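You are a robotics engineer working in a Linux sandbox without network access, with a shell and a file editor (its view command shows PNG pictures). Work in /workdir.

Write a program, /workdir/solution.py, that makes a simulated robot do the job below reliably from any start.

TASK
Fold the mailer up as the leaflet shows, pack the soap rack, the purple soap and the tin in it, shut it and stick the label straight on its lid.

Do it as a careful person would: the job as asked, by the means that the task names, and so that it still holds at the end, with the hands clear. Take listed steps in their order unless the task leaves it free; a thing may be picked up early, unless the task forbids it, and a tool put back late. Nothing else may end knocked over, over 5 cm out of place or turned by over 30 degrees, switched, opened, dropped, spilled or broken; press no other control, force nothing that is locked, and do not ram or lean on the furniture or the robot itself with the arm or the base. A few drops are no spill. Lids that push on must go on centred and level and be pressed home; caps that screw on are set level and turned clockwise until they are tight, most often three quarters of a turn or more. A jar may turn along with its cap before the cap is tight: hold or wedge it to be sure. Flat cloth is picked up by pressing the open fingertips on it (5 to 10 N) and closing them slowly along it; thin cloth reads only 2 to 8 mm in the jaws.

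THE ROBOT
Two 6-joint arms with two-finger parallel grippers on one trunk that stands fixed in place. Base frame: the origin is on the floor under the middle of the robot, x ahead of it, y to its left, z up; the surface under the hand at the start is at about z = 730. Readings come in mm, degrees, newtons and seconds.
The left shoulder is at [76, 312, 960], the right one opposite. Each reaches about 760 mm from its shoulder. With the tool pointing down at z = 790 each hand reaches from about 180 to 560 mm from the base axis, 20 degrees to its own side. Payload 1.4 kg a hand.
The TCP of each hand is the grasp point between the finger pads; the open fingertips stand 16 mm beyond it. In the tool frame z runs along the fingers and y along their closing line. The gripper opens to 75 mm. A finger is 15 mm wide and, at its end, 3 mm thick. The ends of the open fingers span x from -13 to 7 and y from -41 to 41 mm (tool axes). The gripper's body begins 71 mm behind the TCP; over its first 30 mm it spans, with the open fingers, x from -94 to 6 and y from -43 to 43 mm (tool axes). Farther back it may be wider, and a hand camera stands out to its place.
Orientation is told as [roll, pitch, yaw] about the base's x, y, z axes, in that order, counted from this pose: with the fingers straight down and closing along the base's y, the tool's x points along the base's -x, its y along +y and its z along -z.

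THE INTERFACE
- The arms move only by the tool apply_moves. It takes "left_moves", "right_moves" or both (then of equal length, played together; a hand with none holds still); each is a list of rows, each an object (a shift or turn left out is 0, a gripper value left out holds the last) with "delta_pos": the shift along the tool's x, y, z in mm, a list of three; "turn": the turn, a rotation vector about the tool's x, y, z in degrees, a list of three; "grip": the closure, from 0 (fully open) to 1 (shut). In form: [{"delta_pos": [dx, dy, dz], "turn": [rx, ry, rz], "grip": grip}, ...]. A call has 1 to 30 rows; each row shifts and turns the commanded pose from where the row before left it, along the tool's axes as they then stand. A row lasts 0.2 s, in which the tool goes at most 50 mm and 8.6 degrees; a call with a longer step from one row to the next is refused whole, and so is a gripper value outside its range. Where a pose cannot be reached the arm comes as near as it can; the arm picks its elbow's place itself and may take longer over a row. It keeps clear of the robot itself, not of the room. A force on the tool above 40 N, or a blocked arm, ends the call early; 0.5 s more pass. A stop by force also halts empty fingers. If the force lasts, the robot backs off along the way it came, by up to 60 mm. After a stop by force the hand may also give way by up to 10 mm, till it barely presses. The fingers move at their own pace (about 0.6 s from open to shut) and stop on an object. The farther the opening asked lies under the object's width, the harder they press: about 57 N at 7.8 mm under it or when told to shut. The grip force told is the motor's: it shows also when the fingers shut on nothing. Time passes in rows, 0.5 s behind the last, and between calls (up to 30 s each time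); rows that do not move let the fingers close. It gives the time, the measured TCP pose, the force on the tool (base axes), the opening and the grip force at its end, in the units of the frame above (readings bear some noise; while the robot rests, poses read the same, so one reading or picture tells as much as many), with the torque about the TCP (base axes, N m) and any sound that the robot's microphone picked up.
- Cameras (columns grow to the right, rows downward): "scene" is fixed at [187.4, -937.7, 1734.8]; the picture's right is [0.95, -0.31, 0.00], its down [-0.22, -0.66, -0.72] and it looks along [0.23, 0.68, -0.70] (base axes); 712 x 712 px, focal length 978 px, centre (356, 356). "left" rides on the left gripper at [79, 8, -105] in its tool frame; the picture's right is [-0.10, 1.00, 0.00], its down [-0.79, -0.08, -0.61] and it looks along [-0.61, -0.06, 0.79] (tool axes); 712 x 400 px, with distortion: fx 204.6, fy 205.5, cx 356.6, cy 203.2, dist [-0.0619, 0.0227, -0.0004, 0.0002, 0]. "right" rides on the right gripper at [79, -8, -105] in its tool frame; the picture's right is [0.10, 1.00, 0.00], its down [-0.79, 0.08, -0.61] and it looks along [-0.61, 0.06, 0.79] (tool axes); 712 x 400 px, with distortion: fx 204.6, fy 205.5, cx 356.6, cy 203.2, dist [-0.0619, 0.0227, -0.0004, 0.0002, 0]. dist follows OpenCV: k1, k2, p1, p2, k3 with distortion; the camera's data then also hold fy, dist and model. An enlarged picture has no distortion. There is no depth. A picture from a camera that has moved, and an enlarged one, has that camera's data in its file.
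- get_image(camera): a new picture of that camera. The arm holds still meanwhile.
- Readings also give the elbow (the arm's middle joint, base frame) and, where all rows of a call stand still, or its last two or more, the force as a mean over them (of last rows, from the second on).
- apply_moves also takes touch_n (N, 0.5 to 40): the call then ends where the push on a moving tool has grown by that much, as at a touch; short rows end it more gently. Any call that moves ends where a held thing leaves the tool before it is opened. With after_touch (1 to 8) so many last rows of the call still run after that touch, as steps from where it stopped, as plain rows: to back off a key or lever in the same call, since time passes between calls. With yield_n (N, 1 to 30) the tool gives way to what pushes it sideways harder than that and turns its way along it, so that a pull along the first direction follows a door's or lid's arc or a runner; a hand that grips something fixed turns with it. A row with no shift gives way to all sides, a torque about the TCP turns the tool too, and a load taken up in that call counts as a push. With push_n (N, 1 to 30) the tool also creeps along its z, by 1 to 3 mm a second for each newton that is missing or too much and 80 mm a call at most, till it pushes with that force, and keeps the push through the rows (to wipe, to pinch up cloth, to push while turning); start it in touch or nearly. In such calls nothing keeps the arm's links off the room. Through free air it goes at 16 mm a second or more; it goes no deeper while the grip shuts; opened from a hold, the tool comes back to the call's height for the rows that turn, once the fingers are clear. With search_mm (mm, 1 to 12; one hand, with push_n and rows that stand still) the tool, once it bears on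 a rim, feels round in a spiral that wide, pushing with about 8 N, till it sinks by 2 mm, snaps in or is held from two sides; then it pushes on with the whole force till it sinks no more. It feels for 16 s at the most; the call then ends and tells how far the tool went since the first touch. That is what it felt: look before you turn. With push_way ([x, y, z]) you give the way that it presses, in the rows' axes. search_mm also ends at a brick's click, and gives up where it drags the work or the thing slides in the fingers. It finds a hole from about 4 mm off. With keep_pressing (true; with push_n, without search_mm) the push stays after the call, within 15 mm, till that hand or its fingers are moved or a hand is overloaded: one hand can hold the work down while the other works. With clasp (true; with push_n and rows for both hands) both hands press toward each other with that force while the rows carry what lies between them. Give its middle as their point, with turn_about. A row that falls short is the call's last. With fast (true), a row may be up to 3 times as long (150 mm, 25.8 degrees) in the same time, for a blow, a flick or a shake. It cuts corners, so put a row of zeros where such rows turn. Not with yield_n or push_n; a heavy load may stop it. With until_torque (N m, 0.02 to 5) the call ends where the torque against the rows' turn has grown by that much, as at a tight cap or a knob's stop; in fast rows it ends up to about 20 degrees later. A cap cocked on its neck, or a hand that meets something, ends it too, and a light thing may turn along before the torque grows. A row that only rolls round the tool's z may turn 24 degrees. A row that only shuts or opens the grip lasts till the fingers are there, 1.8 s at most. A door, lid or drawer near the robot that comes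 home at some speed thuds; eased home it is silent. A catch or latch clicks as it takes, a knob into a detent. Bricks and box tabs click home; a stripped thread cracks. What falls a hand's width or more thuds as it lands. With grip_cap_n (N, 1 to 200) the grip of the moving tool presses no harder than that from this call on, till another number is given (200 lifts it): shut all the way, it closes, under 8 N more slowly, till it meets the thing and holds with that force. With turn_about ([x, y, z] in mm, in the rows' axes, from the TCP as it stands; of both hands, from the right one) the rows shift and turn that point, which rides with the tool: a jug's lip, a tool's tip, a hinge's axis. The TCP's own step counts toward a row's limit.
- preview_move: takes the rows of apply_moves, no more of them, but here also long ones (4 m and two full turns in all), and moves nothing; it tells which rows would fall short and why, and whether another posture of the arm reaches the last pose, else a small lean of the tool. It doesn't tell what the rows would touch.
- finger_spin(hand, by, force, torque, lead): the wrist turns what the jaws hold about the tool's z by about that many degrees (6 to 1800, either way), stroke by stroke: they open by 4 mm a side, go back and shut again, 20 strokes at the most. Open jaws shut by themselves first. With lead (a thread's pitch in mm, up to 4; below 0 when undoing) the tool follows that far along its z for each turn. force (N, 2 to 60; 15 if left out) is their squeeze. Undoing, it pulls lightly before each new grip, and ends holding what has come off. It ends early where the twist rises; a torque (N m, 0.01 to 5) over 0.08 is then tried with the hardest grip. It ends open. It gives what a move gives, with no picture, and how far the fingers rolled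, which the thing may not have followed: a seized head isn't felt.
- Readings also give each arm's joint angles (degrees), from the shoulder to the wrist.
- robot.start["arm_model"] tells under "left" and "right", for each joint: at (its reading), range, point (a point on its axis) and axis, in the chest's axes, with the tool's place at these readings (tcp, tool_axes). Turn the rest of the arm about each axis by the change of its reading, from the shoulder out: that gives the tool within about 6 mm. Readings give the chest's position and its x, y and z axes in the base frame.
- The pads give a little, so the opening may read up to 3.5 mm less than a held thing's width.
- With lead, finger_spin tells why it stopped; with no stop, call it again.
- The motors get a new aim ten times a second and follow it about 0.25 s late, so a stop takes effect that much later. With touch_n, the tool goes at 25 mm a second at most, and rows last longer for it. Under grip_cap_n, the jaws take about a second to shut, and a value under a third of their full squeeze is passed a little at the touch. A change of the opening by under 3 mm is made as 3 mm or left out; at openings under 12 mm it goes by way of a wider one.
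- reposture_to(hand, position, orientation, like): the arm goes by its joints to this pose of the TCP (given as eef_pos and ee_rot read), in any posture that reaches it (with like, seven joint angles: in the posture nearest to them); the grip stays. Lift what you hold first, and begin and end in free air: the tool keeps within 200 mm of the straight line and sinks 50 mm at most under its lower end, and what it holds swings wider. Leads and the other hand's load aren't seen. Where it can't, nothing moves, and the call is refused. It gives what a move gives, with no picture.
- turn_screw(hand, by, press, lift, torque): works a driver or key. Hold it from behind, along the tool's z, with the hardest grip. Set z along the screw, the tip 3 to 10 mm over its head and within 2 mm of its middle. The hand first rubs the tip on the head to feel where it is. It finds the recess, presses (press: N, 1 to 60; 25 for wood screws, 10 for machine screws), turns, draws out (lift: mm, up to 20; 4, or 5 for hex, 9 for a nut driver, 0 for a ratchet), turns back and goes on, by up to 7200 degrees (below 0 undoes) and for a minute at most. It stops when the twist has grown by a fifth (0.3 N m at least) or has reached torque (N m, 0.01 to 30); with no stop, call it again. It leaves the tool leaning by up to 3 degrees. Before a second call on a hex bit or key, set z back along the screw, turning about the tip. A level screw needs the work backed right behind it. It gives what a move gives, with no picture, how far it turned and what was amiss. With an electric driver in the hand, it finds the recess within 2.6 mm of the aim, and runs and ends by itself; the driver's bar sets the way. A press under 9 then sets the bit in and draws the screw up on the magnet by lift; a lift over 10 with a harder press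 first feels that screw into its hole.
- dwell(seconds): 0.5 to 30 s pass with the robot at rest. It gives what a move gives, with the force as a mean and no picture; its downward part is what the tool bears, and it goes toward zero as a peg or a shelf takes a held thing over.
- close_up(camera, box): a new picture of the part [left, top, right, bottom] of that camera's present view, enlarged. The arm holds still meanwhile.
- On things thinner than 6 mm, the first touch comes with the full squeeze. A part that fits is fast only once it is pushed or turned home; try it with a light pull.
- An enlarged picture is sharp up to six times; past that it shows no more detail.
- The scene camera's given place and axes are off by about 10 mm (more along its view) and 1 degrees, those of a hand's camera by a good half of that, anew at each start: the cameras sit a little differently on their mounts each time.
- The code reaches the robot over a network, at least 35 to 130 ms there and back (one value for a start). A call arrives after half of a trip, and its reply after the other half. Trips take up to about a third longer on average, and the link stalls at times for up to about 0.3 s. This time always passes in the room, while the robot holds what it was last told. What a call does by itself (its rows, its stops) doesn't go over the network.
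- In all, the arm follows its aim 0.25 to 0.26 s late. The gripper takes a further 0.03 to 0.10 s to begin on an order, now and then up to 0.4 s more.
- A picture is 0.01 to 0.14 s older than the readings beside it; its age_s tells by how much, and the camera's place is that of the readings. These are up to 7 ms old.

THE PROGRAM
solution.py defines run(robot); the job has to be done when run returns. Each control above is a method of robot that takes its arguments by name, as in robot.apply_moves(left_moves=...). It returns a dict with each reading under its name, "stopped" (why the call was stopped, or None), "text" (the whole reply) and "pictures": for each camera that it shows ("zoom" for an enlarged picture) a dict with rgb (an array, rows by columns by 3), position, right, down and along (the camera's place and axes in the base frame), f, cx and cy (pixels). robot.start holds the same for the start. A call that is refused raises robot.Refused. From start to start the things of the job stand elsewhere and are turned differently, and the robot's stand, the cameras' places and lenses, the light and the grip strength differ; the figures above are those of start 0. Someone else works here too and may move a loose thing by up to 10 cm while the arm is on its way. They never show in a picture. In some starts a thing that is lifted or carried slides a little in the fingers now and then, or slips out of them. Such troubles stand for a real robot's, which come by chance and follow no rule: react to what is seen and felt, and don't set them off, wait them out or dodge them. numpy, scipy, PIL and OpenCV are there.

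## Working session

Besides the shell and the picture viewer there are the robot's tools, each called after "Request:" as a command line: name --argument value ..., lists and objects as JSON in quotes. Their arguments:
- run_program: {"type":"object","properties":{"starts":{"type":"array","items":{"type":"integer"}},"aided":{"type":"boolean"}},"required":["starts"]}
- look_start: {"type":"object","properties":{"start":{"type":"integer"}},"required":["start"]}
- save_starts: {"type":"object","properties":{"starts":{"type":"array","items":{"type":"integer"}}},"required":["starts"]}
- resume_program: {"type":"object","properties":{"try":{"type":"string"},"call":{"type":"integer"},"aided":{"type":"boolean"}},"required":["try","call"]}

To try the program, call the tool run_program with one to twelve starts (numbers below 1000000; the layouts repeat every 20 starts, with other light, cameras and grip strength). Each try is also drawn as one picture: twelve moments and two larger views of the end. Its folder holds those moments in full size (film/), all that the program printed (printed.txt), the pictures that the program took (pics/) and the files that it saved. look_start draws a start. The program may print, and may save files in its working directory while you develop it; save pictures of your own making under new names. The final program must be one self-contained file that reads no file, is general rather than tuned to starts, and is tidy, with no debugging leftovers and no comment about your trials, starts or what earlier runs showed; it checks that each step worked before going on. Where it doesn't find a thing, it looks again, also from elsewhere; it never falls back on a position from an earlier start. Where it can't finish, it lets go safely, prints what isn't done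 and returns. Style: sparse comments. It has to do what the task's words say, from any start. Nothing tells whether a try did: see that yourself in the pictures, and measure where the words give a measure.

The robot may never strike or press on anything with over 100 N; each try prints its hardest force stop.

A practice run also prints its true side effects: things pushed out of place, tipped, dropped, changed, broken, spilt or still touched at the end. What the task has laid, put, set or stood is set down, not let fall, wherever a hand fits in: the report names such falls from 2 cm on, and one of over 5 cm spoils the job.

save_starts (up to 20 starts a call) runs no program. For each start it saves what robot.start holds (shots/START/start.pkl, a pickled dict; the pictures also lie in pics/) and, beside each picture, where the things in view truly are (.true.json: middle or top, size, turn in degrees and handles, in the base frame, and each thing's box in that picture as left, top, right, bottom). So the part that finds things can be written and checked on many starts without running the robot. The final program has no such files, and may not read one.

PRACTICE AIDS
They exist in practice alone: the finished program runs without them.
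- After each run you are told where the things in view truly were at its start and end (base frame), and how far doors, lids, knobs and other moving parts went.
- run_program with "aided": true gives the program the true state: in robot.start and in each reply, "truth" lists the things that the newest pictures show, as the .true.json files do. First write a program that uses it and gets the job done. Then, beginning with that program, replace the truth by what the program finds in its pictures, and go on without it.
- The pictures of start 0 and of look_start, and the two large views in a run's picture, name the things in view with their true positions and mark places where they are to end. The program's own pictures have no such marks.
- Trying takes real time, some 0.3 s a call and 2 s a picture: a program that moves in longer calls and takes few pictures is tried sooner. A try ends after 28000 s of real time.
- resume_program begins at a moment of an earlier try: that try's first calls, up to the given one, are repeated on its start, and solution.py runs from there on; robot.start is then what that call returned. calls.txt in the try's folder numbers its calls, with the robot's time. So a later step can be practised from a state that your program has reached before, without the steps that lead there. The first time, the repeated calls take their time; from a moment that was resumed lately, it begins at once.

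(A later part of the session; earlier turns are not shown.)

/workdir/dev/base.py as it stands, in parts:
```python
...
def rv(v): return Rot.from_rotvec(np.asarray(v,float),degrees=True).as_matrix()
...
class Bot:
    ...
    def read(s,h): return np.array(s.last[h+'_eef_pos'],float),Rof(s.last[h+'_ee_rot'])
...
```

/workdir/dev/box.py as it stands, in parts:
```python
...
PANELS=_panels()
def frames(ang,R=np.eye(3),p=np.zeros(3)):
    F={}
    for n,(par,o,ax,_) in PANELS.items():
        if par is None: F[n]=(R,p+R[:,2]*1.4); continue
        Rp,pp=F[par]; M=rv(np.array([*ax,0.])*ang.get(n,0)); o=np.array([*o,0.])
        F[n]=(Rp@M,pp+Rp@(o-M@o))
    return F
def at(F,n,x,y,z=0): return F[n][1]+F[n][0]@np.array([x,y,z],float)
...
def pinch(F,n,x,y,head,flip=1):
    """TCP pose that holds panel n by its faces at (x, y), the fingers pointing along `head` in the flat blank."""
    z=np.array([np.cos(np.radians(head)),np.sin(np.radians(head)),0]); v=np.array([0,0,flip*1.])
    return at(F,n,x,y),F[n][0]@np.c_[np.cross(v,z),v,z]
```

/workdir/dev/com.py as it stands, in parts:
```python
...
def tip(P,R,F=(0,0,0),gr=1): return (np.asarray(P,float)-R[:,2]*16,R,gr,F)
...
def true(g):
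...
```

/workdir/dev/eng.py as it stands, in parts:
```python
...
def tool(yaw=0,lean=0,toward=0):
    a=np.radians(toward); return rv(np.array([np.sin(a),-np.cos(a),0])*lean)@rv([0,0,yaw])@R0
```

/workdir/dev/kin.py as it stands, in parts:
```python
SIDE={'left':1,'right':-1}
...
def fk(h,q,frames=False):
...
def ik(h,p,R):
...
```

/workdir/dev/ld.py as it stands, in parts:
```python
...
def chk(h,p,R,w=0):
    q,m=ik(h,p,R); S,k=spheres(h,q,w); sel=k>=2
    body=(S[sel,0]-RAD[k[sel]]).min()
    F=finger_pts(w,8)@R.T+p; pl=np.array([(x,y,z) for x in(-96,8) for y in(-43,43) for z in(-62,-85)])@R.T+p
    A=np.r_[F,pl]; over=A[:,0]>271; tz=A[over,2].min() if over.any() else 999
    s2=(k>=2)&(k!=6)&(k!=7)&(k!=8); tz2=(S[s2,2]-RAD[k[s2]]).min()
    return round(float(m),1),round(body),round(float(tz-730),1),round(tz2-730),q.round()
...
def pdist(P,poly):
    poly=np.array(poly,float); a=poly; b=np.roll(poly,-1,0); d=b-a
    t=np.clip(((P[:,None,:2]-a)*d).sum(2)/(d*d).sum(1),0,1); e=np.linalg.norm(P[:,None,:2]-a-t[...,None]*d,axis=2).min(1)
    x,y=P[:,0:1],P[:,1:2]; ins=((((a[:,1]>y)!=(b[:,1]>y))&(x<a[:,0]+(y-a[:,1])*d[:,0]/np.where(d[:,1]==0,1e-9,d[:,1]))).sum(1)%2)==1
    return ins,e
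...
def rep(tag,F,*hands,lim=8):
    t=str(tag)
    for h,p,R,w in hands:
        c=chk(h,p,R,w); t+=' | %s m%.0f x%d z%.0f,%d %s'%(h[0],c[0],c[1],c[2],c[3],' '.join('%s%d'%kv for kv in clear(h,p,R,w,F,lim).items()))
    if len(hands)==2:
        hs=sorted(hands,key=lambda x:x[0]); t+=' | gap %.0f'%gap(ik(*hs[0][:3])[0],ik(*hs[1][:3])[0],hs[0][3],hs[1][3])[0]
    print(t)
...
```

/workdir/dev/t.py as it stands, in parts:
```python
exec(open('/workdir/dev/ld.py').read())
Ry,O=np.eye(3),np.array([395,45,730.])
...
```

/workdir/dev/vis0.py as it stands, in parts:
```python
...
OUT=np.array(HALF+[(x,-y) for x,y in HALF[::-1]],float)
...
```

Request:
run_program --starts '[1,3,5,8,21]' --aided true

```text
start 1: the program ran to its end; ended at 28 s after 13 calls; force stops 0; side effects: none; picture: runs/034_start1/film.png
truly, at the start (base frame, mm): mailer middle [452.0, -55.0, 731.0], turned -89.0 degrees; soap rack middle [564.0, 272.0, 750.0], turned -83.0 degrees; mailer inside top [456.0, -55.0, 733.0], turned -89.0 degrees; purple soap middle [397.0, 243.0, 750.0], turned -76.0 degrees; tin middle [480.0, 258.0, 750.0], turned -90.0 degrees; label middle [453.0, -390.0, 806.0], turned -90.0 degrees; mailer right front ear middle [375.0, -157.0, 731.0], turned to -0.0 degrees (shut 90.0, open 0.0); mailer front wall middle [372.0, -57.0, 731.0], turned to -0.0 degrees (shut 90.0, open 0.0); mailer right outer wall middle [454.0, -173.0, 731.0], turned to -0.0 degrees (shut 90.0, open 0.0); mailer right wall top middle [455.0, -211.0, 731.0], turned to -0.0 degrees (shut 90.0, open 0.0); mailer left front ear middle [371.0, 43.0, 731.0], turned to -0.0 degrees (shut 90.0, open 0.0); mailer right inner wall middle [456.0, -248.0, 731.0], turned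 to -0.0 degrees (shut 90.0, open 0.0); mailer right back ear middle [532.0, -154.0, 731.0], turned to 0.0 degrees (shut 90.0, open 0.0); mailer back wall middle [532.0, -54.0, 731.0], turned to -0.0 degrees (shut 90.0, open 0.0); mailer left outer wall middle [449.0, 63.0, 731.0], turned to -0.0 degrees (shut 90.0, open 0.0); mailer left wall top middle [449.0, 100.0, 731.0], turned to 0.0 degrees (shut 90.0, open 0.0)
truly, at the end (base frame, mm): mailer middle [318.0, -53.0, 732.0], turned -90.0 degrees; soap rack middle [564.0, 272.0, 750.0], turned -83.0 degrees; mailer inside top [322.0, -53.0, 733.0], turned -90.0 degrees; purple soap middle [397.0, 243.0, 750.0], turned -76.0 degrees; tin middle [480.0, 258.0, 750.0], turned -90.0 degrees; label middle [453.0, -390.0, 806.0], turned -90.0 degrees; mailer right front ear middle [239.0, -152.0, 731.0], turned to 0.0 degrees (shut 90.0, open 0.0); mailer left outer wall middle [319.0, 65.0, 732.0], turned to 0.0 degrees (shut 90.0, open 0.0); mailer front wall middle [239.0, -52.0, 731.0], turned to -0.0 degrees (shut 90.0, open 0.0); mailer left front ear middle [241.0, 48.0, 731.0], turned to 0.0 degrees (shut 90.0, open 0.0); mailer left wall top middle [320.0, 103.0, 732.0], turned to -0.0 degrees (shut 90.0, open 0.0); mailer left back ear middle [397.0, 47.0, 732.0], turned to 0.0 degrees (shut 90.0, open 0.0); mailer right outer wall middle [317.0, -171.0, 732.0], turned to -0.0 degrees (shut 90.0, open 0.0); mailer back wall middle [398.0, -53.0, 732.0], turned to -0.0 degrees (shut 90.0, open 0.0); mailer right wall top middle [317.0, -208.0, 732.0], turned to -0.0 degrees (shut 90.0, open 0.0); mailer left inner wall middle [320.0, 140.0, 732.0], turned to 0.0 degrees (shut 90.0, open 0.0)
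truly, parts that move: mailer right front ear turns from 90 (shut) to 0 (open) degrees: -0 at the start, -0 to -0 on the way, 0 at the end; mailer front wall turns from 90 (shut) to 0 (open) degrees: -0 at the start, -0 to -0 on the way, -0 at the end; mailer right outer wall turns from 90 (shut) to 0 (open) degrees: -0 at the start, -0 to -0 on the way, -0 at the end; mailer right wall top turns from 90 (shut) to 0 (open) degrees: -0 at the start, -0 to -0 on the way, -0 at the end; mailer left front ear turns from 90 (shut) to 0 (open) degrees: -0 at the start, -0 to -0 on the way, 0 at the end; mailer right inner wall turns from 90 (shut) to 0 (open) degrees: -0 at the start, -0 to -0 on the way, 0 at the end; mailer right back ear turns from 90 (shut) to 0 (open) degrees: 0 at the start, 0 to 0 on the way, 0 at the end; mailer back wall turns from 90 (shut) to 0 (open) degrees: -0 at the start, -0 to -0 on the way, -0 at the end
UNREACH left [297.   5. 787.] [ 35.  29. 134.  -2.  63. 118.] -0.2
[(-0.0, -0.0, 0), (-0.0, -0.0, 0)]

start 3: the program ran to its end; ended at 28 s after 13 calls; force stops 0; side effects: none; picture: runs/034_start3/film.png
truly, at the start (base frame, mm): mailer middle [409.0, -107.0, 731.0], turned -120.0 degrees; soap rack middle [528.0, 260.0, 750.0], turned -92.0 degrees; mailer inside top [412.0, -109.0, 733.0], turned -120.0 degrees; purple soap middle [358.0, 258.0, 750.0], turned -85.0 degrees; tin middle [443.0, 259.0, 750.0], turned -99.0 degrees; label middle [436.0, -388.0, 806.0], turned -94.0 degrees; mailer right front ear middle [291.0, -155.0, 731.0], turned to -0.0 degrees (shut 90.0, open 0.0); mailer front wall middle [339.0, -68.0, 731.0], turned to -0.0 degrees (shut 90.0, open 0.0); mailer right outer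 wall middle [350.0, -210.0, 731.0], turned to -0.0 degrees (shut 90.0, open 0.0); mailer right wall top middle [331.0, -243.0, 731.0], turned to -0.0 degrees (shut 90.0, open 0.0); mailer right inner wall middle [313.0, -275.0, 731.0], turned to -0.0 degrees (shut 90.0, open 0.0); mailer right back ear middle [427.0, -233.0, 731.0], turned to 0.0 degrees (shut 90.0, open 0.0); mailer back wall middle [478.0, -147.0, 731.0], turned to -0.0 degrees (shut 90.0, open 0.0); mailer left front ear middle [390.0, 18.0, 731.0], turned to -0.0 degrees (shut 90.0, open 0.0); mailer left outer wall middle [467.0, -5.0, 731.0], turned to -0.0 degrees (shut 90.0, open 0.0); mailer left back ear middle [526.0, -60.0, 731.0], turned to 0.0 degrees (shut 90.0, open 0.0)
truly, at the end (base frame, mm): mailer middle [354.0, -136.0, 732.0], turned -107.0 degrees; soap rack middle [528.0, 260.0, 750.0], turned -92.0 degrees; mailer inside top [358.0, -138.0, 733.0], turned -107.0 degrees; purple soap middle [358.0, 258.0, 750.0], turned -85.0 degrees; tin middle [443.0, 259.0, 750.0], turned -99.0 degrees; label middle [436.0, -388.0, 806.0], turned -94.0 degrees; mailer right front ear middle [250.0, -209.0, 732.0], turned to 0.0 degrees (shut 90.0, open 0.0); mailer left outer wall middle [388.0, -23.0, 732.0], turned to 0.0 degrees (shut 90.0, open 0.0); mailer left front ear middle [307.0, -18.0, 732.0], turned to 0.0 degrees (shut 90.0, open 0.0); mailer front wall middle [278.0, -114.0, 732.0], turned to 0.0 degrees (shut 90.0, open 0.0); mailer right outer wall middle [320.0, -249.0, 732.0], turned to 0.0 degrees (shut 90.0, open 0.0); mailer left wall top middle [399.0, 13.0, 732.0], turned to -0.0 degrees (shut 90.0, open 0.0); mailer left back ear middle [458.0, -63.0, 732.0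], turned to 0.0 degrees (shut 90.0, open 0.0); mailer right wall top middle [309.0, -286.0, 732.0], turned to 0.0 degrees (shut 90.0, open 0.0); mailer left inner wall middle [409.0, 48.0, 732.0], turned to 0.0 degrees (shut 90.0, open 0.0); mailer back wall middle [431.0, -159.0, 732.0], turned to -0.0 degrees (shut 90.0, open 0.0)
truly, parts that move: mailer right front ear turns from 90 (shut) to 0 (open) degrees: -0 at the start, -0 to -0 on the way, 0 at the end; mailer front wall turns from 90 (shut) to 0 (open) degrees: -0 at the start, -0 to -0 on the way, 0 at the end; mailer right outer wall turns from 90 (shut) to 0 (open) degrees: -0 at the start, -0 to -0 on the way, 0 at the end; mailer right wall top turns from 90 (shut) to 0 (open) degrees: -0 at the start, -0 to -0 on the way, 0 at the end; mailer right inner wall turns from 90 (shut) to 0 (open) degrees: -0 at the start, -0 to -0 on the way, 0 at the end; mailer right back ear turns from 90 (shut) to 0 (open) degrees: 0 at the start, 0 to 0 on the way, 0 at the end; mailer back wall turns from 90 (shut) to 0 (open) degrees: -0 at the start, -0 to -0 on the way, -0 at the end; mailer left front ear turns from 90 (shut) to 0 (open) degrees: -0 at the start, -0 to -0 on the way, 0 at the end
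UNREACH left [501.  50. 865.] [28. 73. 13. 87. 93. 28.] -6.7
UNREACH left [553.  22. 757.] [29. 86. 13. 74. 94. 28.] -39.9
UNREACH left [543.  22. 746.] [29. 88. 14. 73. 94. 29.] -30.7
UNREACH left [343. -75. 787.] [ 40.  40. 112.   6.  65. 124.] -6.5
[(0.0, 0.0, 0), (0.0, 0.0, 0)]

start 5: the program ran to its end; ended at 40 s after 13 calls; force stops 0; side effects: sp box is still touched; picture: runs/034_start5/film.png
truly, at the start (base frame, mm): mailer middle [433.0, -77.0, 731.0], turned -74.0 degrees; soap rack middle [529.0, 256.0, 750.0], turned -93.0 degrees; mailer inside top [437.0, -76.0, 733.0], turned -74.0 degrees; purple soap middle [359.0, 254.0, 750.0], turned -86.0 degrees; tin middle [444.0, 255.0, 750.0], turned -100.0 degrees; label middle [442.0, -396.0, 806.0], turned -88.0 degrees; mailer front wall middle [356.0, -99.0, 731.0], turned to -0.0 degrees (shut 90.0, open 0.0); mailer right front ear middle [385.0, -195.0, 731.0], turned to -0.0 degrees (shut 90.0, open 0.0); mailer left front ear middle [330.0, -3.0, 731.0], turned to -0.0 degrees (shut 90.0, open 0.0); mailer right outer wall middle [465.0, -191.0, 731.0], turned to -0.0 degrees (shut 90.0, open 0.0); mailer left outer wall middle [400.0, 36.0, 731.0], turned to -0.0 degrees (shut 90.0, open 0.0); mailer right wall top middle [476.0, -227.0, 731.0], turned to -0.0 degrees (shut 90.0, open 0.0); mailer left wall top middle [390.0, 73.0, 731.0], turned to -0.0 degrees (shut 90.0, open 0.0); mailer back wall middle [510.0, -55.0, 731.0], turned to -0.0 degrees (shut 90.0, open 0.0); mailer right back ear middle [535.0, -152.0, 731.0], turned to 0.0 degrees (shut 90.0, open 0.0); mailer right inner wall middle [486.0, -263.0, 731.0], turned to -0.0 degrees (shut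 90.0, open 0.0)
truly, at the end (base frame, mm): mailer middle [321.0, -75.0, 732.0], turned -90.0 degrees; soap rack middle [529.0, 256.0, 750.0], turned -93.0 degrees; mailer inside top [325.0, -75.0, 733.0], turned -90.0 degrees; purple soap middle [359.0, 254.0, 750.0], turned -86.0 degrees; tin middle [444.0, 255.0, 750.0], turned -100.0 degrees; label middle [442.0, -396.0, 806.0], turned -88.0 degrees; mailer left front ear middle [242.0, 25.0, 732.0], turned to 0.0 degrees (shut 90.0, open 0.0); mailer left outer wall middle [321.0, 43.0, 732.0], turned to 0.0 degrees (shut 90.0, open 0.0); mailer front wall middle [241.0, -75.0, 732.0], turned to 0.0 degrees (shut 90.0, open 0.0); mailer right front ear middle [242.0, -174.0, 732.0], turned to 0.0 degrees (shut 90.0, open 0.0); mailer left wall top middle [320.0, 81.0, 732.0], turned to -0.0 degrees (shut 90.0, open 0.0); mailer left back ear middle [399.0, 25.0, 732.0], turned to 0.0 degrees (shut 90.0, open 0.0); mailer back wall middle [401.0, -74.0, 732.0], turned to -0.0 degrees (shut 90.0, open 0.0); mailer left inner wall middle [320.0, 118.0, 732.0], turned to 0.0 degrees (shut 90.0, open 0.0); mailer right outer wall middle [321.0, -193.0, 732.0], turned to 0.0 degrees (shut 90.0, open 0.0); mailer right wall top middle [321.0, -230.0, 732.0], turned to -0.0 degrees (shut 90.0, open 0.0)
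truly, parts that move: mailer front wall turns from 90 (shut) to 0 (open) degrees: -0 at the start, -0 to -0 on the way, 0 at the end; mailer right front ear turns from 90 (shut) to 0 (open) degrees: -0 at the start, -0 to -0 on the way, 0 at the end; mailer left front ear turns from 90 (shut) to 0 (open) degrees: -0 at the start, -0 to -0 on the way, 0 at the end; mailer right outer wall turns from 90 (shut) to 0 (open) degrees: -0 at the start, -0 to -0 on the way, 0 at the end; mailer left outer wall turns from 90 (shut) to 0 (open) degrees: -0 at the start, -0 to -0 on the way, 0 at the end; mailer right wall top turns from 90 (shut) to 0 (open) degrees: -0 at the start, -0 to -0 on the way, -0 at the end; mailer left wall top turns from 90 (shut) to 0 (open) degrees: -0 at the start, -0 to -0 on the way, -0 at the end; mailer back wall turns from 90 (shut) to 0 (open) degrees: -0 at the start, -0 to -0 on the way, -0 at the end
UNREACH left [298. -12. 787.] [ 37.  31. 131.  -2.  64. 121.] -2.8
[(0.0, 0.0, 0), (0.0, 0.0, 0)]

start 8: the program ran to its end; ended at 38 s after 13 calls; force stops 0; side effects: sp box is still touched; picture: runs/034_start8/film.png
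truly, at the start (base frame, mm): mailer middle [418.0, -85.0, 731.0], turned -84.0 degrees; soap rack middle [563.0, 266.0, 750.0], turned -88.0 degrees; mailer inside top [422.0, -85.0, 733.0], turned -84.0 degrees; purple soap middle [394.0, 252.0, 750.0], turned -81.0 degrees; tin middle [479.0, 259.0, 750.0], turned -95.0 degrees; label middle [437.0, -385.0, 806.0], turned -100.0 degrees; mailer left inner wall middle [397.0, 106.0, 731.0], turned to -0.0 degrees (shut 90.0, open 0.0); order board middle [479.0, 259.0, 736.0], turned -85.0 degrees; mailer left wall top middle [401.0, 70.0, 731.0], turned to -0.0 degrees (shut 90.0, open 0.0); mailer left outer wall middle [405.0, 32.0, 731.0], turned to -0.0 degrees (shut 90.0, open 0.0); mailer left front ear middle [329.0, 5.0, 731.0], turned to -0.0 degrees (shut 90.0, open 0.0); label feeder middle [473.0, -392.0, 767.0], turned -100.0 degrees; mailer left back ear middle [485.0, 22.0, 731.0], turned to 0.0 degrees (shut 90.0, open 0.0); mailer right inner wall middle [439.0, -277.0, 731.0], turned to -0.0 degrees (shut 90.0, open 0.0); mailer left lid wing middle [564.0, 28.0, 731.0], turned to 0.0 degrees (shut 90.0, open 0.0); mailer front wall middle [339.0, -94.0, 731.0], turned to -0.0 degrees (shut 90.0, open 0.0)
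truly, at the end (base frame, mm): mailer middle [325.0, -89.0, 732.0], turned -89.0 degrees; soap rack middle [563.0, 266.0, 750.0], turned -88.0 degrees; mailer inside top [329.0, -89.0, 733.0], turned -89.0 degrees; purple soap middle [394.0, 252.0, 750.0], turned -81.0 degrees; tin middle [479.0, 259.0, 750.0], turned -95.0 degrees; label middle [437.0, -385.0, 806.0], turned -100.0 degrees; mailer left front ear middle [246.0, 10.0, 731.0], turned to 0.0 degrees (shut 90.0, open 0.0); mailer left outer wall middle [324.0, 29.0, 732.0], turned to -0.0 degrees (shut 90.0, open 0.0); mailer front wall middle [246.0, -90.0, 731.0], turned to -0.9 degrees (shut 90.0, open 0.0); mailer left wall top middle [324.0, 67.0, 732.0], turned to -0.0 degrees (shut 90.0, open 0.0); mailer right front ear middle [248.0, -190.0, 731.0], turned to 0.0 degrees (shut 90.0, open 0.0); mailer left back ear middle [403.0, 11.0, 732.0], turned to 0.0 degrees (shut 90.0, open 0.0); mailer back wall middle [406.0, -88.0, 732.0], turned to 0.0 degrees (shut 90.0, open 0.0); mailer left inner wall middle [323.0, 103.0, 732.0], turned to 0.0 degrees (shut 90.0, open 0.0); mailer right outer wall middle [327.0, -207.0, 732.0], turned to 0.0 degrees (shut 90.0, open 0.0); mailer right wall top middle [327.0, -245.0, 732.0], turned to -0.0 degrees (shut 90.0, open 0.0)
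truly, parts that move: mailer left inner wall turns from 90 (shut) to 0 (open) degrees: -0 at the start, -0 to -0 on the way, 0 at the end; mailer left wall top turns from 90 (shut) to 0 (open) degrees: -0 at the start, -0 to -0 on the way, -0 at the end; mailer left outer wall turns from 90 (shut) to 0 (open) degrees: -0 at the start, -0 to -0 on the way, -0 at the end; mailer left front ear turns from 90 (shut) to 0 (open) degrees: -0 at the start, -0 to -0 on the way, 0 at the end; mailer left back ear turns from 90 (shut) to 0 (open) degrees: 0 at the start, 0 to 0 on the way, 0 at the end; mailer right inner wall turns from 90 (shut) to 0 (open) degrees: -0 at the start, -0 to -0 on the way, 0 at the end; mailer left lid wing turns from 90 (shut) to 0 (open) degrees: 0 at the start, 0 to 0 on the way, 0 at the end; mailer front wall turns from 90 (shut) to 0 (open) degrees: -0 at the start, -3.8 to -0 on the way, -0.9 at the end
UNREACH left [297. -20. 787.] [ 38.  31. 130.  -3.  64. 122.] -4.2
[(-0.0, -0.0, 0), (-3.8, -0.9, 0)]

start 21: the program ran to its end; ended at 28 s after 13 calls; force stops 0; side effects: none; picture: runs/034_start21/film.png
truly, at the start (base frame, mm): mailer middle [452.0, -55.0, 731.0], turned -89.0 degrees; soap rack middle [564.0, 272.0, 750.0], turned -83.0 degrees; mailer inside top [456.0, -55.0, 733.0], turned -89.0 degrees; purple soap middle [397.0, 243.0, 750.0], turned -76.0 degrees; tin middle [480.0, 258.0, 750.0], turned -90.0 degrees; label middle [453.0, -390.0, 806.0], turned -90.0 degrees; label feeder middle [490.0, -390.0, 767.0], turned -90.0 degrees; mailer right inner wall middle [456.0, -248.0, 731.0], turned to -0.0 degrees (shut 90.0, open 0.0); mailer right wall top middle [455.0, -211.0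, 731.0], turned to -0.0 degrees (shut 90.0, open 0.0); order board middle [480.0, 258.0, 736.0], turned -80.0 degrees; mailer right front ear middle [375.0, -157.0, 731.0], turned to -0.0 degrees (shut 90.0, open 0.0); mailer right outer wall middle [454.0, -173.0, 731.0], turned to -0.0 degrees (shut 90.0, open 0.0)
truly, at the end (base frame, mm): mailer middle [320.0, -54.0, 732.0], turned -90.0 degrees; soap rack middle [564.0, 272.0, 750.0], turned -83.0 degrees; mailer inside top [324.0, -54.0, 733.0], turned -90.0 degrees; purple soap middle [397.0, 243.0, 750.0], turned -76.0 degrees; tin middle [480.0, 258.0, 750.0], turned -90.0 degrees; label middle [453.0, -390.0, 806.0], turned -90.0 degrees; mailer right front ear middle [241.0, -153.0, 731.0], turned to 0.0 degrees (shut 90.0, open 0.0); mailer left outer wall middle [321.0, 64.0, 732.0], turned to 0.0 degrees (shut 90.0, open 0.0); mailer front wall middle [241.0, -53.0, 731.0], turned to -0.0 degrees (shut 90.0, open 0.0); mailer left front ear middle [243.0, 47.0, 731.0], turned to 0.0 degrees (shut 90.0, open 0.0); mailer left wall top middle [321.0, 102.0, 732.0], turned to -0.0 degrees (shut 90.0, open 0.0); mailer left back ear middle [399.0, 45.0, 732.0], turned to 0.0 degrees (shut 90.0, open 0.0); mailer right outer wall middle [319.0, -172.0, 732.0], turned to -0.0 degrees (shut 90.0, open 0.0); mailer back wall middle [401.0, -54.0, 732.0], turned to -0.0 degrees (shut 90.0, open 0.0); mailer left inner wall middle [322.0, 139.0, 732.0], turned to 0.0 degrees (shut 90.0, open 0.0); mailer right wall top middle [319.0, -210.0, 732.0], turned to -0.0 degrees (shut 90.0, open 0.0)
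truly, parts that move: mailer right inner wall turns from 90 (shut) to 0 (open) degrees: -0 at the start, -0 to -0 on the way, 0 at the end; mailer right wall top turns from 90 (shut) to 0 (open) degrees: -0 at the start, -0 to -0 on the way, -0 at the end; mailer right front ear turns from 90 (shut) to 0 (open) degrees: -0 at the start, -0 to -0 on the way, 0 at the end; mailer right outer wall turns from 90 (shut) to 0 (open) degrees: -0 at the start, -0 to -0 on the way, -0 at the end; mailer left inner wall turns from 90 (shut) to 0 (open) degrees: 0 at the start, 0 to 0 on the way, 0 at the end; mailer left wall top turns from 90 (shut) to 0 (open) degrees: 0 at the start, 0 to 0 on the way, -0 at the end; mailer right back ear turns from 90 (shut) to 0 (open) degrees: 0 at the start, 0 to 0 on the way, 0 at the end; mailer left back ear turns from 90 (shut) to 0 (open) degrees: 0 at the start, 0 to 0 on the way, 0 at the end
UNREACH left [299.   4. 787.] [ 34.  30. 133.  -2.  63. 118.] -0.2
[(-0.0, -0.0, 0), (-0.0, -0.0, 0)]
```

```bash
cd /workdir
cat dev/col.py; cat > dev/opt2.py <<'EOF'
exec(open('/workdir/dev/ld.py').read())
from scipy.optimize import minimize
KEYS=[(8,0,0),(35,30,15),(90,35,5),(143,37,0),(90,60,0),(72,105,-15),(58,143,-30),(88,88,-35)]
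CORN=[(n,x,y) for n in ('LIW','RIW','TF','FW','LFE','RFE','RLW','base') for x,y in PANELS[n][3] if n not in('TF',) or x>250]
def conf(k,x):
    M=rv([0,0,x[3]])@rv([0,x[4],0])@rv([x[5],0,0])
    return frames({'FW':k[0],'BW':k[1],'L':k[2],'LLW':x[6]},M,x[:3])
def hands(F,G): return pinch(F,'LLW',160,104,G[3],-1),pinch(F,'FW',-100,G[0],G[1],G[2])
def cost(k,x,G):
    F=conf(k,x); c=0; Q=[]
    for h,(p,R) in zip(SIDE,hands(F,G)):
        q,m=ik(h,p,R); Q.append(q); c+=max(0,28-m)**2
        P=np.array([(0,0,16),(87,0,-122),(-44,0,-166),(-96,43,-75),(-96,-43,-75),(8,43,-75),(8,-43,-75)])@R.T+p
        w=fk(h,q,True)[2][3][0]
        c+=(np.maximum(0,240-P[:,0])**2).sum()*.3+(np.maximum(0,780-P[:,2])**2).sum()*.3+max(0,220-w[0])**2*.3+max(0,800-w[2])**2*.3
    P=np.array([at(F,*a) for a in CORN])
    c+=(np.maximum(0,765-P[:,2])**2).sum()*.3+(np.maximum(0,250-P[:,0])**2).sum()*.1+(np.maximum(0,P[:,0]-660)**2).sum()*.1+(np.maximum(0,np.maximum(P[:,1]-200,-320-P[:,1]).clip(None,np.maximum(850-P[:,2],0)))**2).sum()*.1
    return c+.05*(x[6]-8)**2+.02*x[5]**2,np.concatenate(Q)
def solve(G):
    X=[]; x=np.array([390,-70,860,25,25,12,4.]); prev=None; tot=0
    for i,k in enumerate(KEYS):
        def f(x):
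            c,q=cost(k,x,G)
            if i==0: c+=5*(x[6]-4)**2
            if i==len(KEYS)-1: c+=2*(x[6]+8)**2+.2*x[4]**2
            return c+(0 if prev is None else .01*((q-prev)**2).sum())
        sc=np.array([10,10,10,3,3,3,3.]); r=minimize(lambda u:f(u*sc),x/sc,method='BFGS',options=dict(maxiter=40)); x=r.x*sc; prev=cost(k,x,G)[1]; X.append(x); tot+=r.fun
    return tot,X
if __name__=='__main__':
  for G in ((-45,32,1,-98),(-52,45,-1,-98)):
    tot,X=solve(G); print(G,round(tot))
    for k,x in zip(KEYS,X):
        F=conf(k,x); a,b=hands(F,G); rep((k,x.round().astype(int).tolist()),F,('left',*a,2.8),('right',*b,2.8),lim=6)
EOF
time python3 dev/opt2.py
```

```text
FSEC0=[(15.5,-4,2.2),(5,-14.5,4.5),(-12,-31,8),(-22,-41,12),(-31,-50,15.5),(-44,-70,21.5),(-51,-95,25),(-66,-95,27)]
def finger_pts(w,step=4.):
    out=[]; S=np.array(FSEC0,float)[::-1]
    for z in np.r_[np.arange(15.5,-66,-step)]:
        x0=np.interp(z,S[:,0],S[:,1]); t=np.interp(z,S[:,0],S[:,2])
        for x in np.linspace(x0,7.5,max(2,int((7.5-x0)/step)+1)):
            for y in (0,t): out+=[(x,w/2+y,z),(x,-w/2-y,z)]
        for y in np.arange(step,t,step):
            for x in (x0,7.5): out+=[(x,w/2+y,z),(x,-w/2-y,z)]
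    return np.array(out)
def spheres(h,q,w=0):
    p,R,F=fk(h,q,True); o=[f[0] for f in F]; s=SIDE[h]; S=[]
    T=lambda *v:p+R@np.array(v,float)
    for t in np.linspace(0,1,8): S.append((o[1]+(o[2]-o[1])*t,0))
    f=(o[3]-o[2])/FORE; n=np.cross(f,F[2][1]); e1=rv(F[2][1]*KINK)@f; e2=np.cross(e1,F[2][1])
    for t in np.linspace(40,245,7): S.append((o[3]-e1*(245-t),1))
    S+=[(o[3]+F[3][1]*k*15,2) for k in (-1,1)]
    n=F[4][1]*s
    S+=[(o[4]+n*k,3) for k in (50,75)]+[((o[4]+o[3])/2+n*45,4)]
    S+=[(T(-44,0,z),5) for z in (-100,-125,-150,-175)]
    S+=[(T(x,y,-74),6) for x in (-82,-44,-5) for y in (-30,0,30)]
    S+=[(T(x,y*(w/2+12),-56),6) for x in (-82,-55,-30,-5) for y in (-1,1)]
    S+=[(T(x,y*(w/2+6),z),7) for x,z in((-40,-35),(-20,-35),(0,-35),(-22,-18),(0,-18)) for y in (-1,1)]
    S+=[(T(x,y*w/2,z),8) for x,z in((-10,-3),(2,-3),(1,10)) for y in (-1,1)]
    S+=[(T(87,8*s,-122),9)]+[(T(x,4*s,-123),10) for x in (5,25,45,65)]
    return np.array([x[0] for x in S]),np.array([x[1] for x in S])
RAD=np.array([35,33,33,33,25,30,14,10,6,15,6.])
def gap(ql,qr,wl=0,wr=0,rad=None):
    rad=RAD if rad is None else rad
    A,a=spheres('left',ql,wl); B,b=spheres('right',qr,wr)
    D=np.linalg.norm(A[:,None]-B[None],axis=2)-rad[a][:,None]-rad[b][None]; i,j=np.unravel_index(D.argmin(),D.shape)
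    return D[i,j],a[i],b[j]
(-45, 32, 1, -98) 150
((8, 0, 0), [432, -62, 892, 36, 26, 13, 4]) | l m24 x370 z46,85  | r m24 x263 z149,192  | gap 270
((35, 30, 15), [402, -96, 794, 24, 21, 0, 6]) | l m28 x369 z48,42  | r m39 x251 z104,148  | gap 245
((90, 35, 5), [363, -94, 771, 17, -7, -1, 4]) | l m28 x334 z102,63  | r m42 x282 z76,124  | gap 211
((143, 37, 0), [322, -94, 787, 10, -30, -1, 3]) | l m28 x274 z170,105  | r m29 x296 z70,113 ROW1 RWT0 RIW0 | gap 124
((90, 60, 0), [378, -59, 841, 20, 2, -3, 7]) | l m31 x292 z182,127  | r m30 x325 z156,208  | gap 188
((72, 105, -15), [355, -94, 874, 11, 17, -4, 5]) | l m35 x249 z223,148  | r m28 x284 z201,255  | gap 157
((58, 143, -30), [350, -95, 853, 7, 37, -2, 7]) | l m32 x232 z196,123 LIW1 | r m28 x292 z191,240  | gap 132
((88, 88, -35), [369, -95, 861, 21, -2, 2, -7]) | l m28 x288 z216,162  | r m30 x305 z167,210  | gap 175
(-52, 45, -1, -98) 367
((8, 0, 0), [405, -35, 898, 31, 26, 12, 4]) | l m18 x360 z49,87  | r m22 x199 z187,188  | gap 274
((35, 30, 15), [398, -30, 866, 25, 12, 10, 8]) | l m31 x369 z181,176  | r m25 x209 z164,159  | gap 248
((90, 35, 5), [489, -50, 899, 13, -39, 1, 6]) | l m30 x376 z301,232  | r m28 x283 z169,192  | gap 204
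((143, 37, 0), [449, -100, 869, -10, -62, 6, 10]) | l m28 x323 z287,218  | r m44 x317 z134,154 RLW-20 | gap 116
((90, 60, 0), [455, 0, 830, 14, -23, 12, 5]) | l m38 x325 z239,195  | r m32 x325 z107,104  | gap 170
((72, 105, -15), [488, -18, 850, 12, -5, 10, 7]) | l m38 x323 z239,189  | r m35 x330 z142,144  | gap 149
((58, 143, -30), [511, -39, 873, 9, 8, 9, 8]) | l m36 x320 z233,182 LIW1 | r m38 x332 z177,180  | gap 136
((88, 88, -35), [346, -17, 842, 8, -6, 20, -7]) | l m26 x343 z239,214  | r m26 x238 z128,102  | gap 157
real	0m8.749s
user	0m7.926s
sys	0m0.222s
```

```bash
cd /workdir
ls runs/002_start0/pics/ | grep png; python3 -c "
import json
for x in json.load(open('shots/0/pics/000_scene.true.json')) if 0 else []: pass
" ; ls shots/0/pics; python3 - <<'EOF'
import json,glob
seen={}
for f in sorted(glob.glob('/workdir/shots/*/pics/*.true.json')):
    d=json.load(open(f)); d=d if isinstance(d,list) else d.get('things',d)
    for x in d:
        if not x['name'].startswith('mailer ') or 'inside' in x['name']: seen.setdefault(x['name'],x)
for k,x in seen.items(): print({a:b for a,b in x.items() if a!='box'})
EOF
```

```text
000_left.png
000_right.png
000_scene.png
002_scene.png
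003_zoom.png
004_zoom.png
005_zoom.png
006_zoom.png
007_zoom.png
008_zoom.png
009_zoom.png
010_zoom.png
011_zoom.png
012_zoom.png
013_zoom.png
000_left.json
000_left.png
000_left.true.json
000_right.json
000_right.png
000_right.true.json
000_scene.json
000_scene.png
000_scene.true.json
{'name': 'mailer', 'centre': [410.0, -74.0, 731.0], 'size': [166.0, 91.0, 3.0], 'yaw': -117.0, 'tilt': 0, 'foot_top_z': [730.0, 733.0]}
{'name': 'soap rack', 'centre': [543.0, 239.0, 750.0], 'size': [76.0, 50.0, 16.0], 'yaw': -101.0, 'tilt': 0, 'foot_top_z': [742.0, 758.0]}
{'name': 'mailer inside', 'top': [414.0, -75.0, 733.0], 'size': [122.0, 64.0], 'yaw': -117.0}
{'name': 'purple soap', 'centre': [374.0, 263.0, 750.0], 'size': [68.0, 46.0, 17.0], 'yaw': -94.0, 'tilt': 0, 'foot_top_z': [742.0, 759.0]}
{'name': 'tin', 'centre': [459.0, 251.0, 750.0], 'size': [50.0, 50.0, 17.0], 'yaw': -108.0, 'tilt': 0, 'foot_top_z': [742.0, 759.0]}
{'name': 'label', 'centre': [437.0, -395.0, 806.0], 'size': [60.0, 75.0, 0.0], 'yaw': -87.0, 'tilt': 0, 'foot_top_z': [805.0, 806.0]}
{'name': 'order board', 'centre': [456.0, 251.0, 736.0], 'size': [120.0, 260.0, 12.0], 'yaw': -91.0, 'tilt': 0, 'foot_top_z': [730.0, 742.0]}
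{'name': 'label feeder', 'centre': [490.0, -390.0, 767.0], 'size': [100.0, 100.0, 75.0], 'yaw': -90.0, 'tilt': 0, 'foot_top_z': [730.0, 805.0]}
```

View /workdir/runs/002_start0/pics/007_zoom.png

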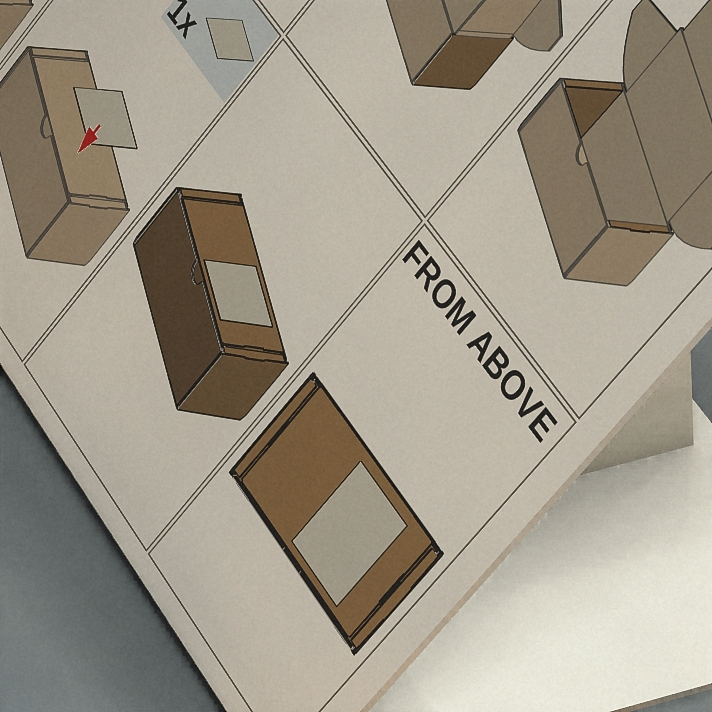

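```bash
cd /workdir; python3 - <<'EOF'
import cv2,numpy as np,pickle
H=cv2.getPerspectiveTransform(np.float32([(313,373),(231,472),(355,653),(442,551)]),np.float32([(47,84.6),(-47,84.6),(-47,-84.6),(47,-84.6)]))
print(cv2.perspectiveTransform(np.float32([[(361,461),(407,527),(336,605),(292,541)]]),H).round(1))
ims=[]
for s in range(20):
    c=pickle.load(open(f'shots/{s}/start.pkl','rb'))['pictures']['scene']
    p=np.array(c['position']); M=np.array([c['right'],c['down'],c['along']])
    pr=lambda X:(lambda d:(c['cx']+c['f']*d[0]/d[2],c['cy']+c['f']*d[1]/d[2]))(M@(np.array(X)-p))
    Q=np.float32([pr(X) for X in((860,200,1020),(860,-380,1020),(720,-380,700),(720,200,700))])
    ims.append(cv2.warpPerspective(c['rgb'][...,::-1],cv2.getPerspectiveTransform(Q,np.float32([(0,0),(290,0),(290,175),(0,175)])),(290,175),flags=cv2.INTER_CUBIC))
cv2.imwrite('v/m.png',np.vstack([np.hstack(ims[i*4:i*4+4]) for i in range(5)]))
EOF
```

```text
[[[ 37.6   8.6]
  [ 36.7 -52.4]
  [-38.5 -49.5]
  [-38.5   9.8]]]
```

View /workdir/v/m.png

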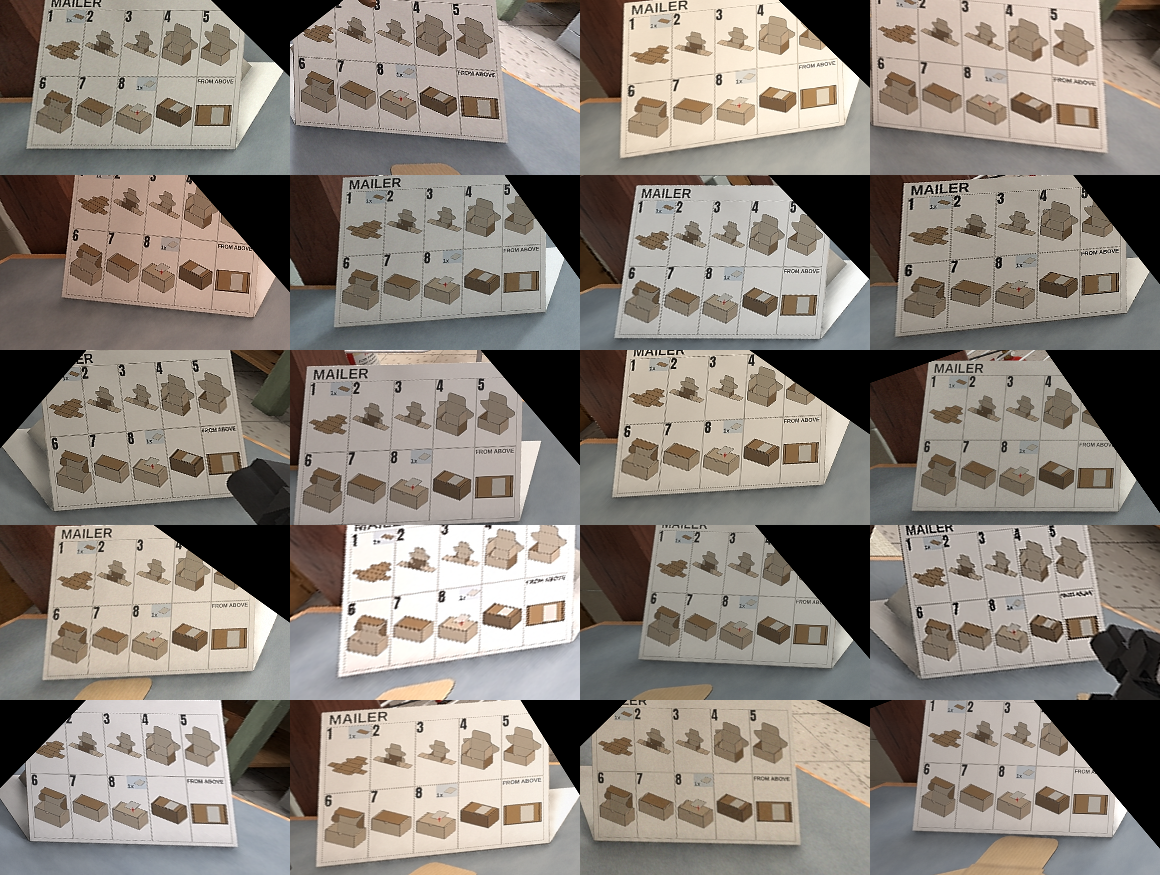

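```bash
cd /workdir; cat > dev/t.py <<'EOF'
exec(open('/workdir/dev/ld.py').read())
import glob
P=np.load('/workdir/dev/poses.npy')
for st in range(20):
    T={}
    for f in sorted(glob.glob(f'/workdir/shots/{st}/pics/*.true.json')):
        d=json.load(open(f)); d=d if isinstance(d,list) else d.get('things',d)
        for x in d: T[x['name']]=x
    x,y,a=P[st]; a=np.degrees(a); res=[]
    for n in ('order board','label feeder'):
        if n not in T: res.append(None); continue
        t=T[n]; w,l=t['size'][:2]; poly=np.array([(i*w/2,j*l/2,0) for i,j in((-1,-1),(1,-1),(1,1),(-1,1))])@rv([0,0,t['yaw']]).T+t['centre']; m=[]
        for u in np.linspace(0,1,11):
            Q=np.c_[OUT,OUT[:,0]*0]@rv([0,0,a*(1-u)]).T+[x+(313-x)*u,y+(-75-y)*u,0]
            ins,e=pdist(Q,poly[:,:2]); i2,e2=pdist(poly,Q[:,:2]); m.append(min(np.where(ins,-e,e).min(),np.where(i2,-e2,e2).min()))
        res.append((round(m[0]),round(min(m))))
    R=rv([0,0,a]); mg=[[chk(h,*tip(np.array([x,y,733])+R@[68,s*134,z],R@tool(0,le,0))[:2])[0] for h,s in SIDE.items()] for le,z in((20,50),(32,50))]
    print(st,round(x),round(y),round(a),res,np.round(mg).tolist(),[T[n]['centre'][:2]+[T[n]['yaw']] for n in ('label',) if n in T])
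EOF
python3 dev/t.py
```

```text
0 410 -74 -27 [None, None] [[26.0, 56.0], [68.0, 45.0]] [[437.0, -395.0, -87.0]]
1 452 -55 1 [None, None] [[49.0, 57.0], [70.0, 71.0]] [[453.0, -390.0, -90.0]]
2 404 -31 29 [(9, 9), None] [[57.0, 52.0], [56.0, 76.0]] [[453.0, -390.0, -90.0]]
3 408 -107 -30 [None, None] [[2.0, 52.0], [55.0, 41.0]] [[436.0, -388.0, -94.0]]
4 380 -53 18 [(26, 26), None] [[59.0, 62.0], [60.0, 62.0]] [[431.0, -389.0, -97.0]]
5 433 -77 16 [None, None] [[51.0, 56.0], [64.0, 74.0]] [[442.0, -396.0, -88.0]]
6 396 -96 5 [None, None] [[53.0, 66.0], [67.0, 55.0]] [[457.0, -390.0, -94.0]]
7 374 -87 32 [(73, 46), None] [[46.0, 59.0], [42.0, 68.0]] [[451.0, -395.0, -88.0]]
8 418 -85 6 [(49, 38), (21, 21)] [[52.0, 62.0], [67.0, 63.0]] [[437.0, -385.0, -100.0]]
9 428 -51 -39 [(65, 18), (77, 77)] [[-6.0, 57.0], [47.0, 50.0]] [[453.0, -390.0, -90.0]]
10 411 -102 32 [None, None] [[48.0, 53.0], [44.0, 75.0]] [[453.0, -390.0, -90.0]]
11 404 -81 -2 [None, None] [[52.0, 66.0], [71.0, 54.0]] [[453.0, -390.0, -90.0]]
12 468 -43 3 [(5, 5), None] [[48.0, 53.0], [69.0, 76.0]] [[453.0, -390.0, -90.0]]
13 464 -105 9 [None, None] [[42.0, 54.0], [61.0, 77.0]] [[433.0, -399.0, -82.0]]
14 430 -54 7 [(13, 13), None] [[54.0, 59.0], [69.0, 69.0]] [[453.0, -390.0, -90.0]]
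15 451 -86 -31 [(54, 42), (51, 51)] [[-26.0, 63.0], [28.0, 53.0]] [[453.0, -390.0, -90.0]]
16 390 -91 -23 [(64, 32), (59, 59)] [[42.0, 52.0], [71.0, 40.0]] [[451.0, -392.0, -88.0]]
17 456 -86 -16 [(44, 32), None] [[6.0, 62.0], [58.0, 60.0]] [[453.0, -390.0, -90.0]]
18 411 -66 -34 [None, None] [[11.0, 53.0], [64.0, 45.0]] [[465.0, -386.0, -102.0]]
19 466 -96 -3 [(67, 47), None] [[23.0, 58.0], [63.0, 70.0]] [[463.0, -400.0, -77.0]]
```

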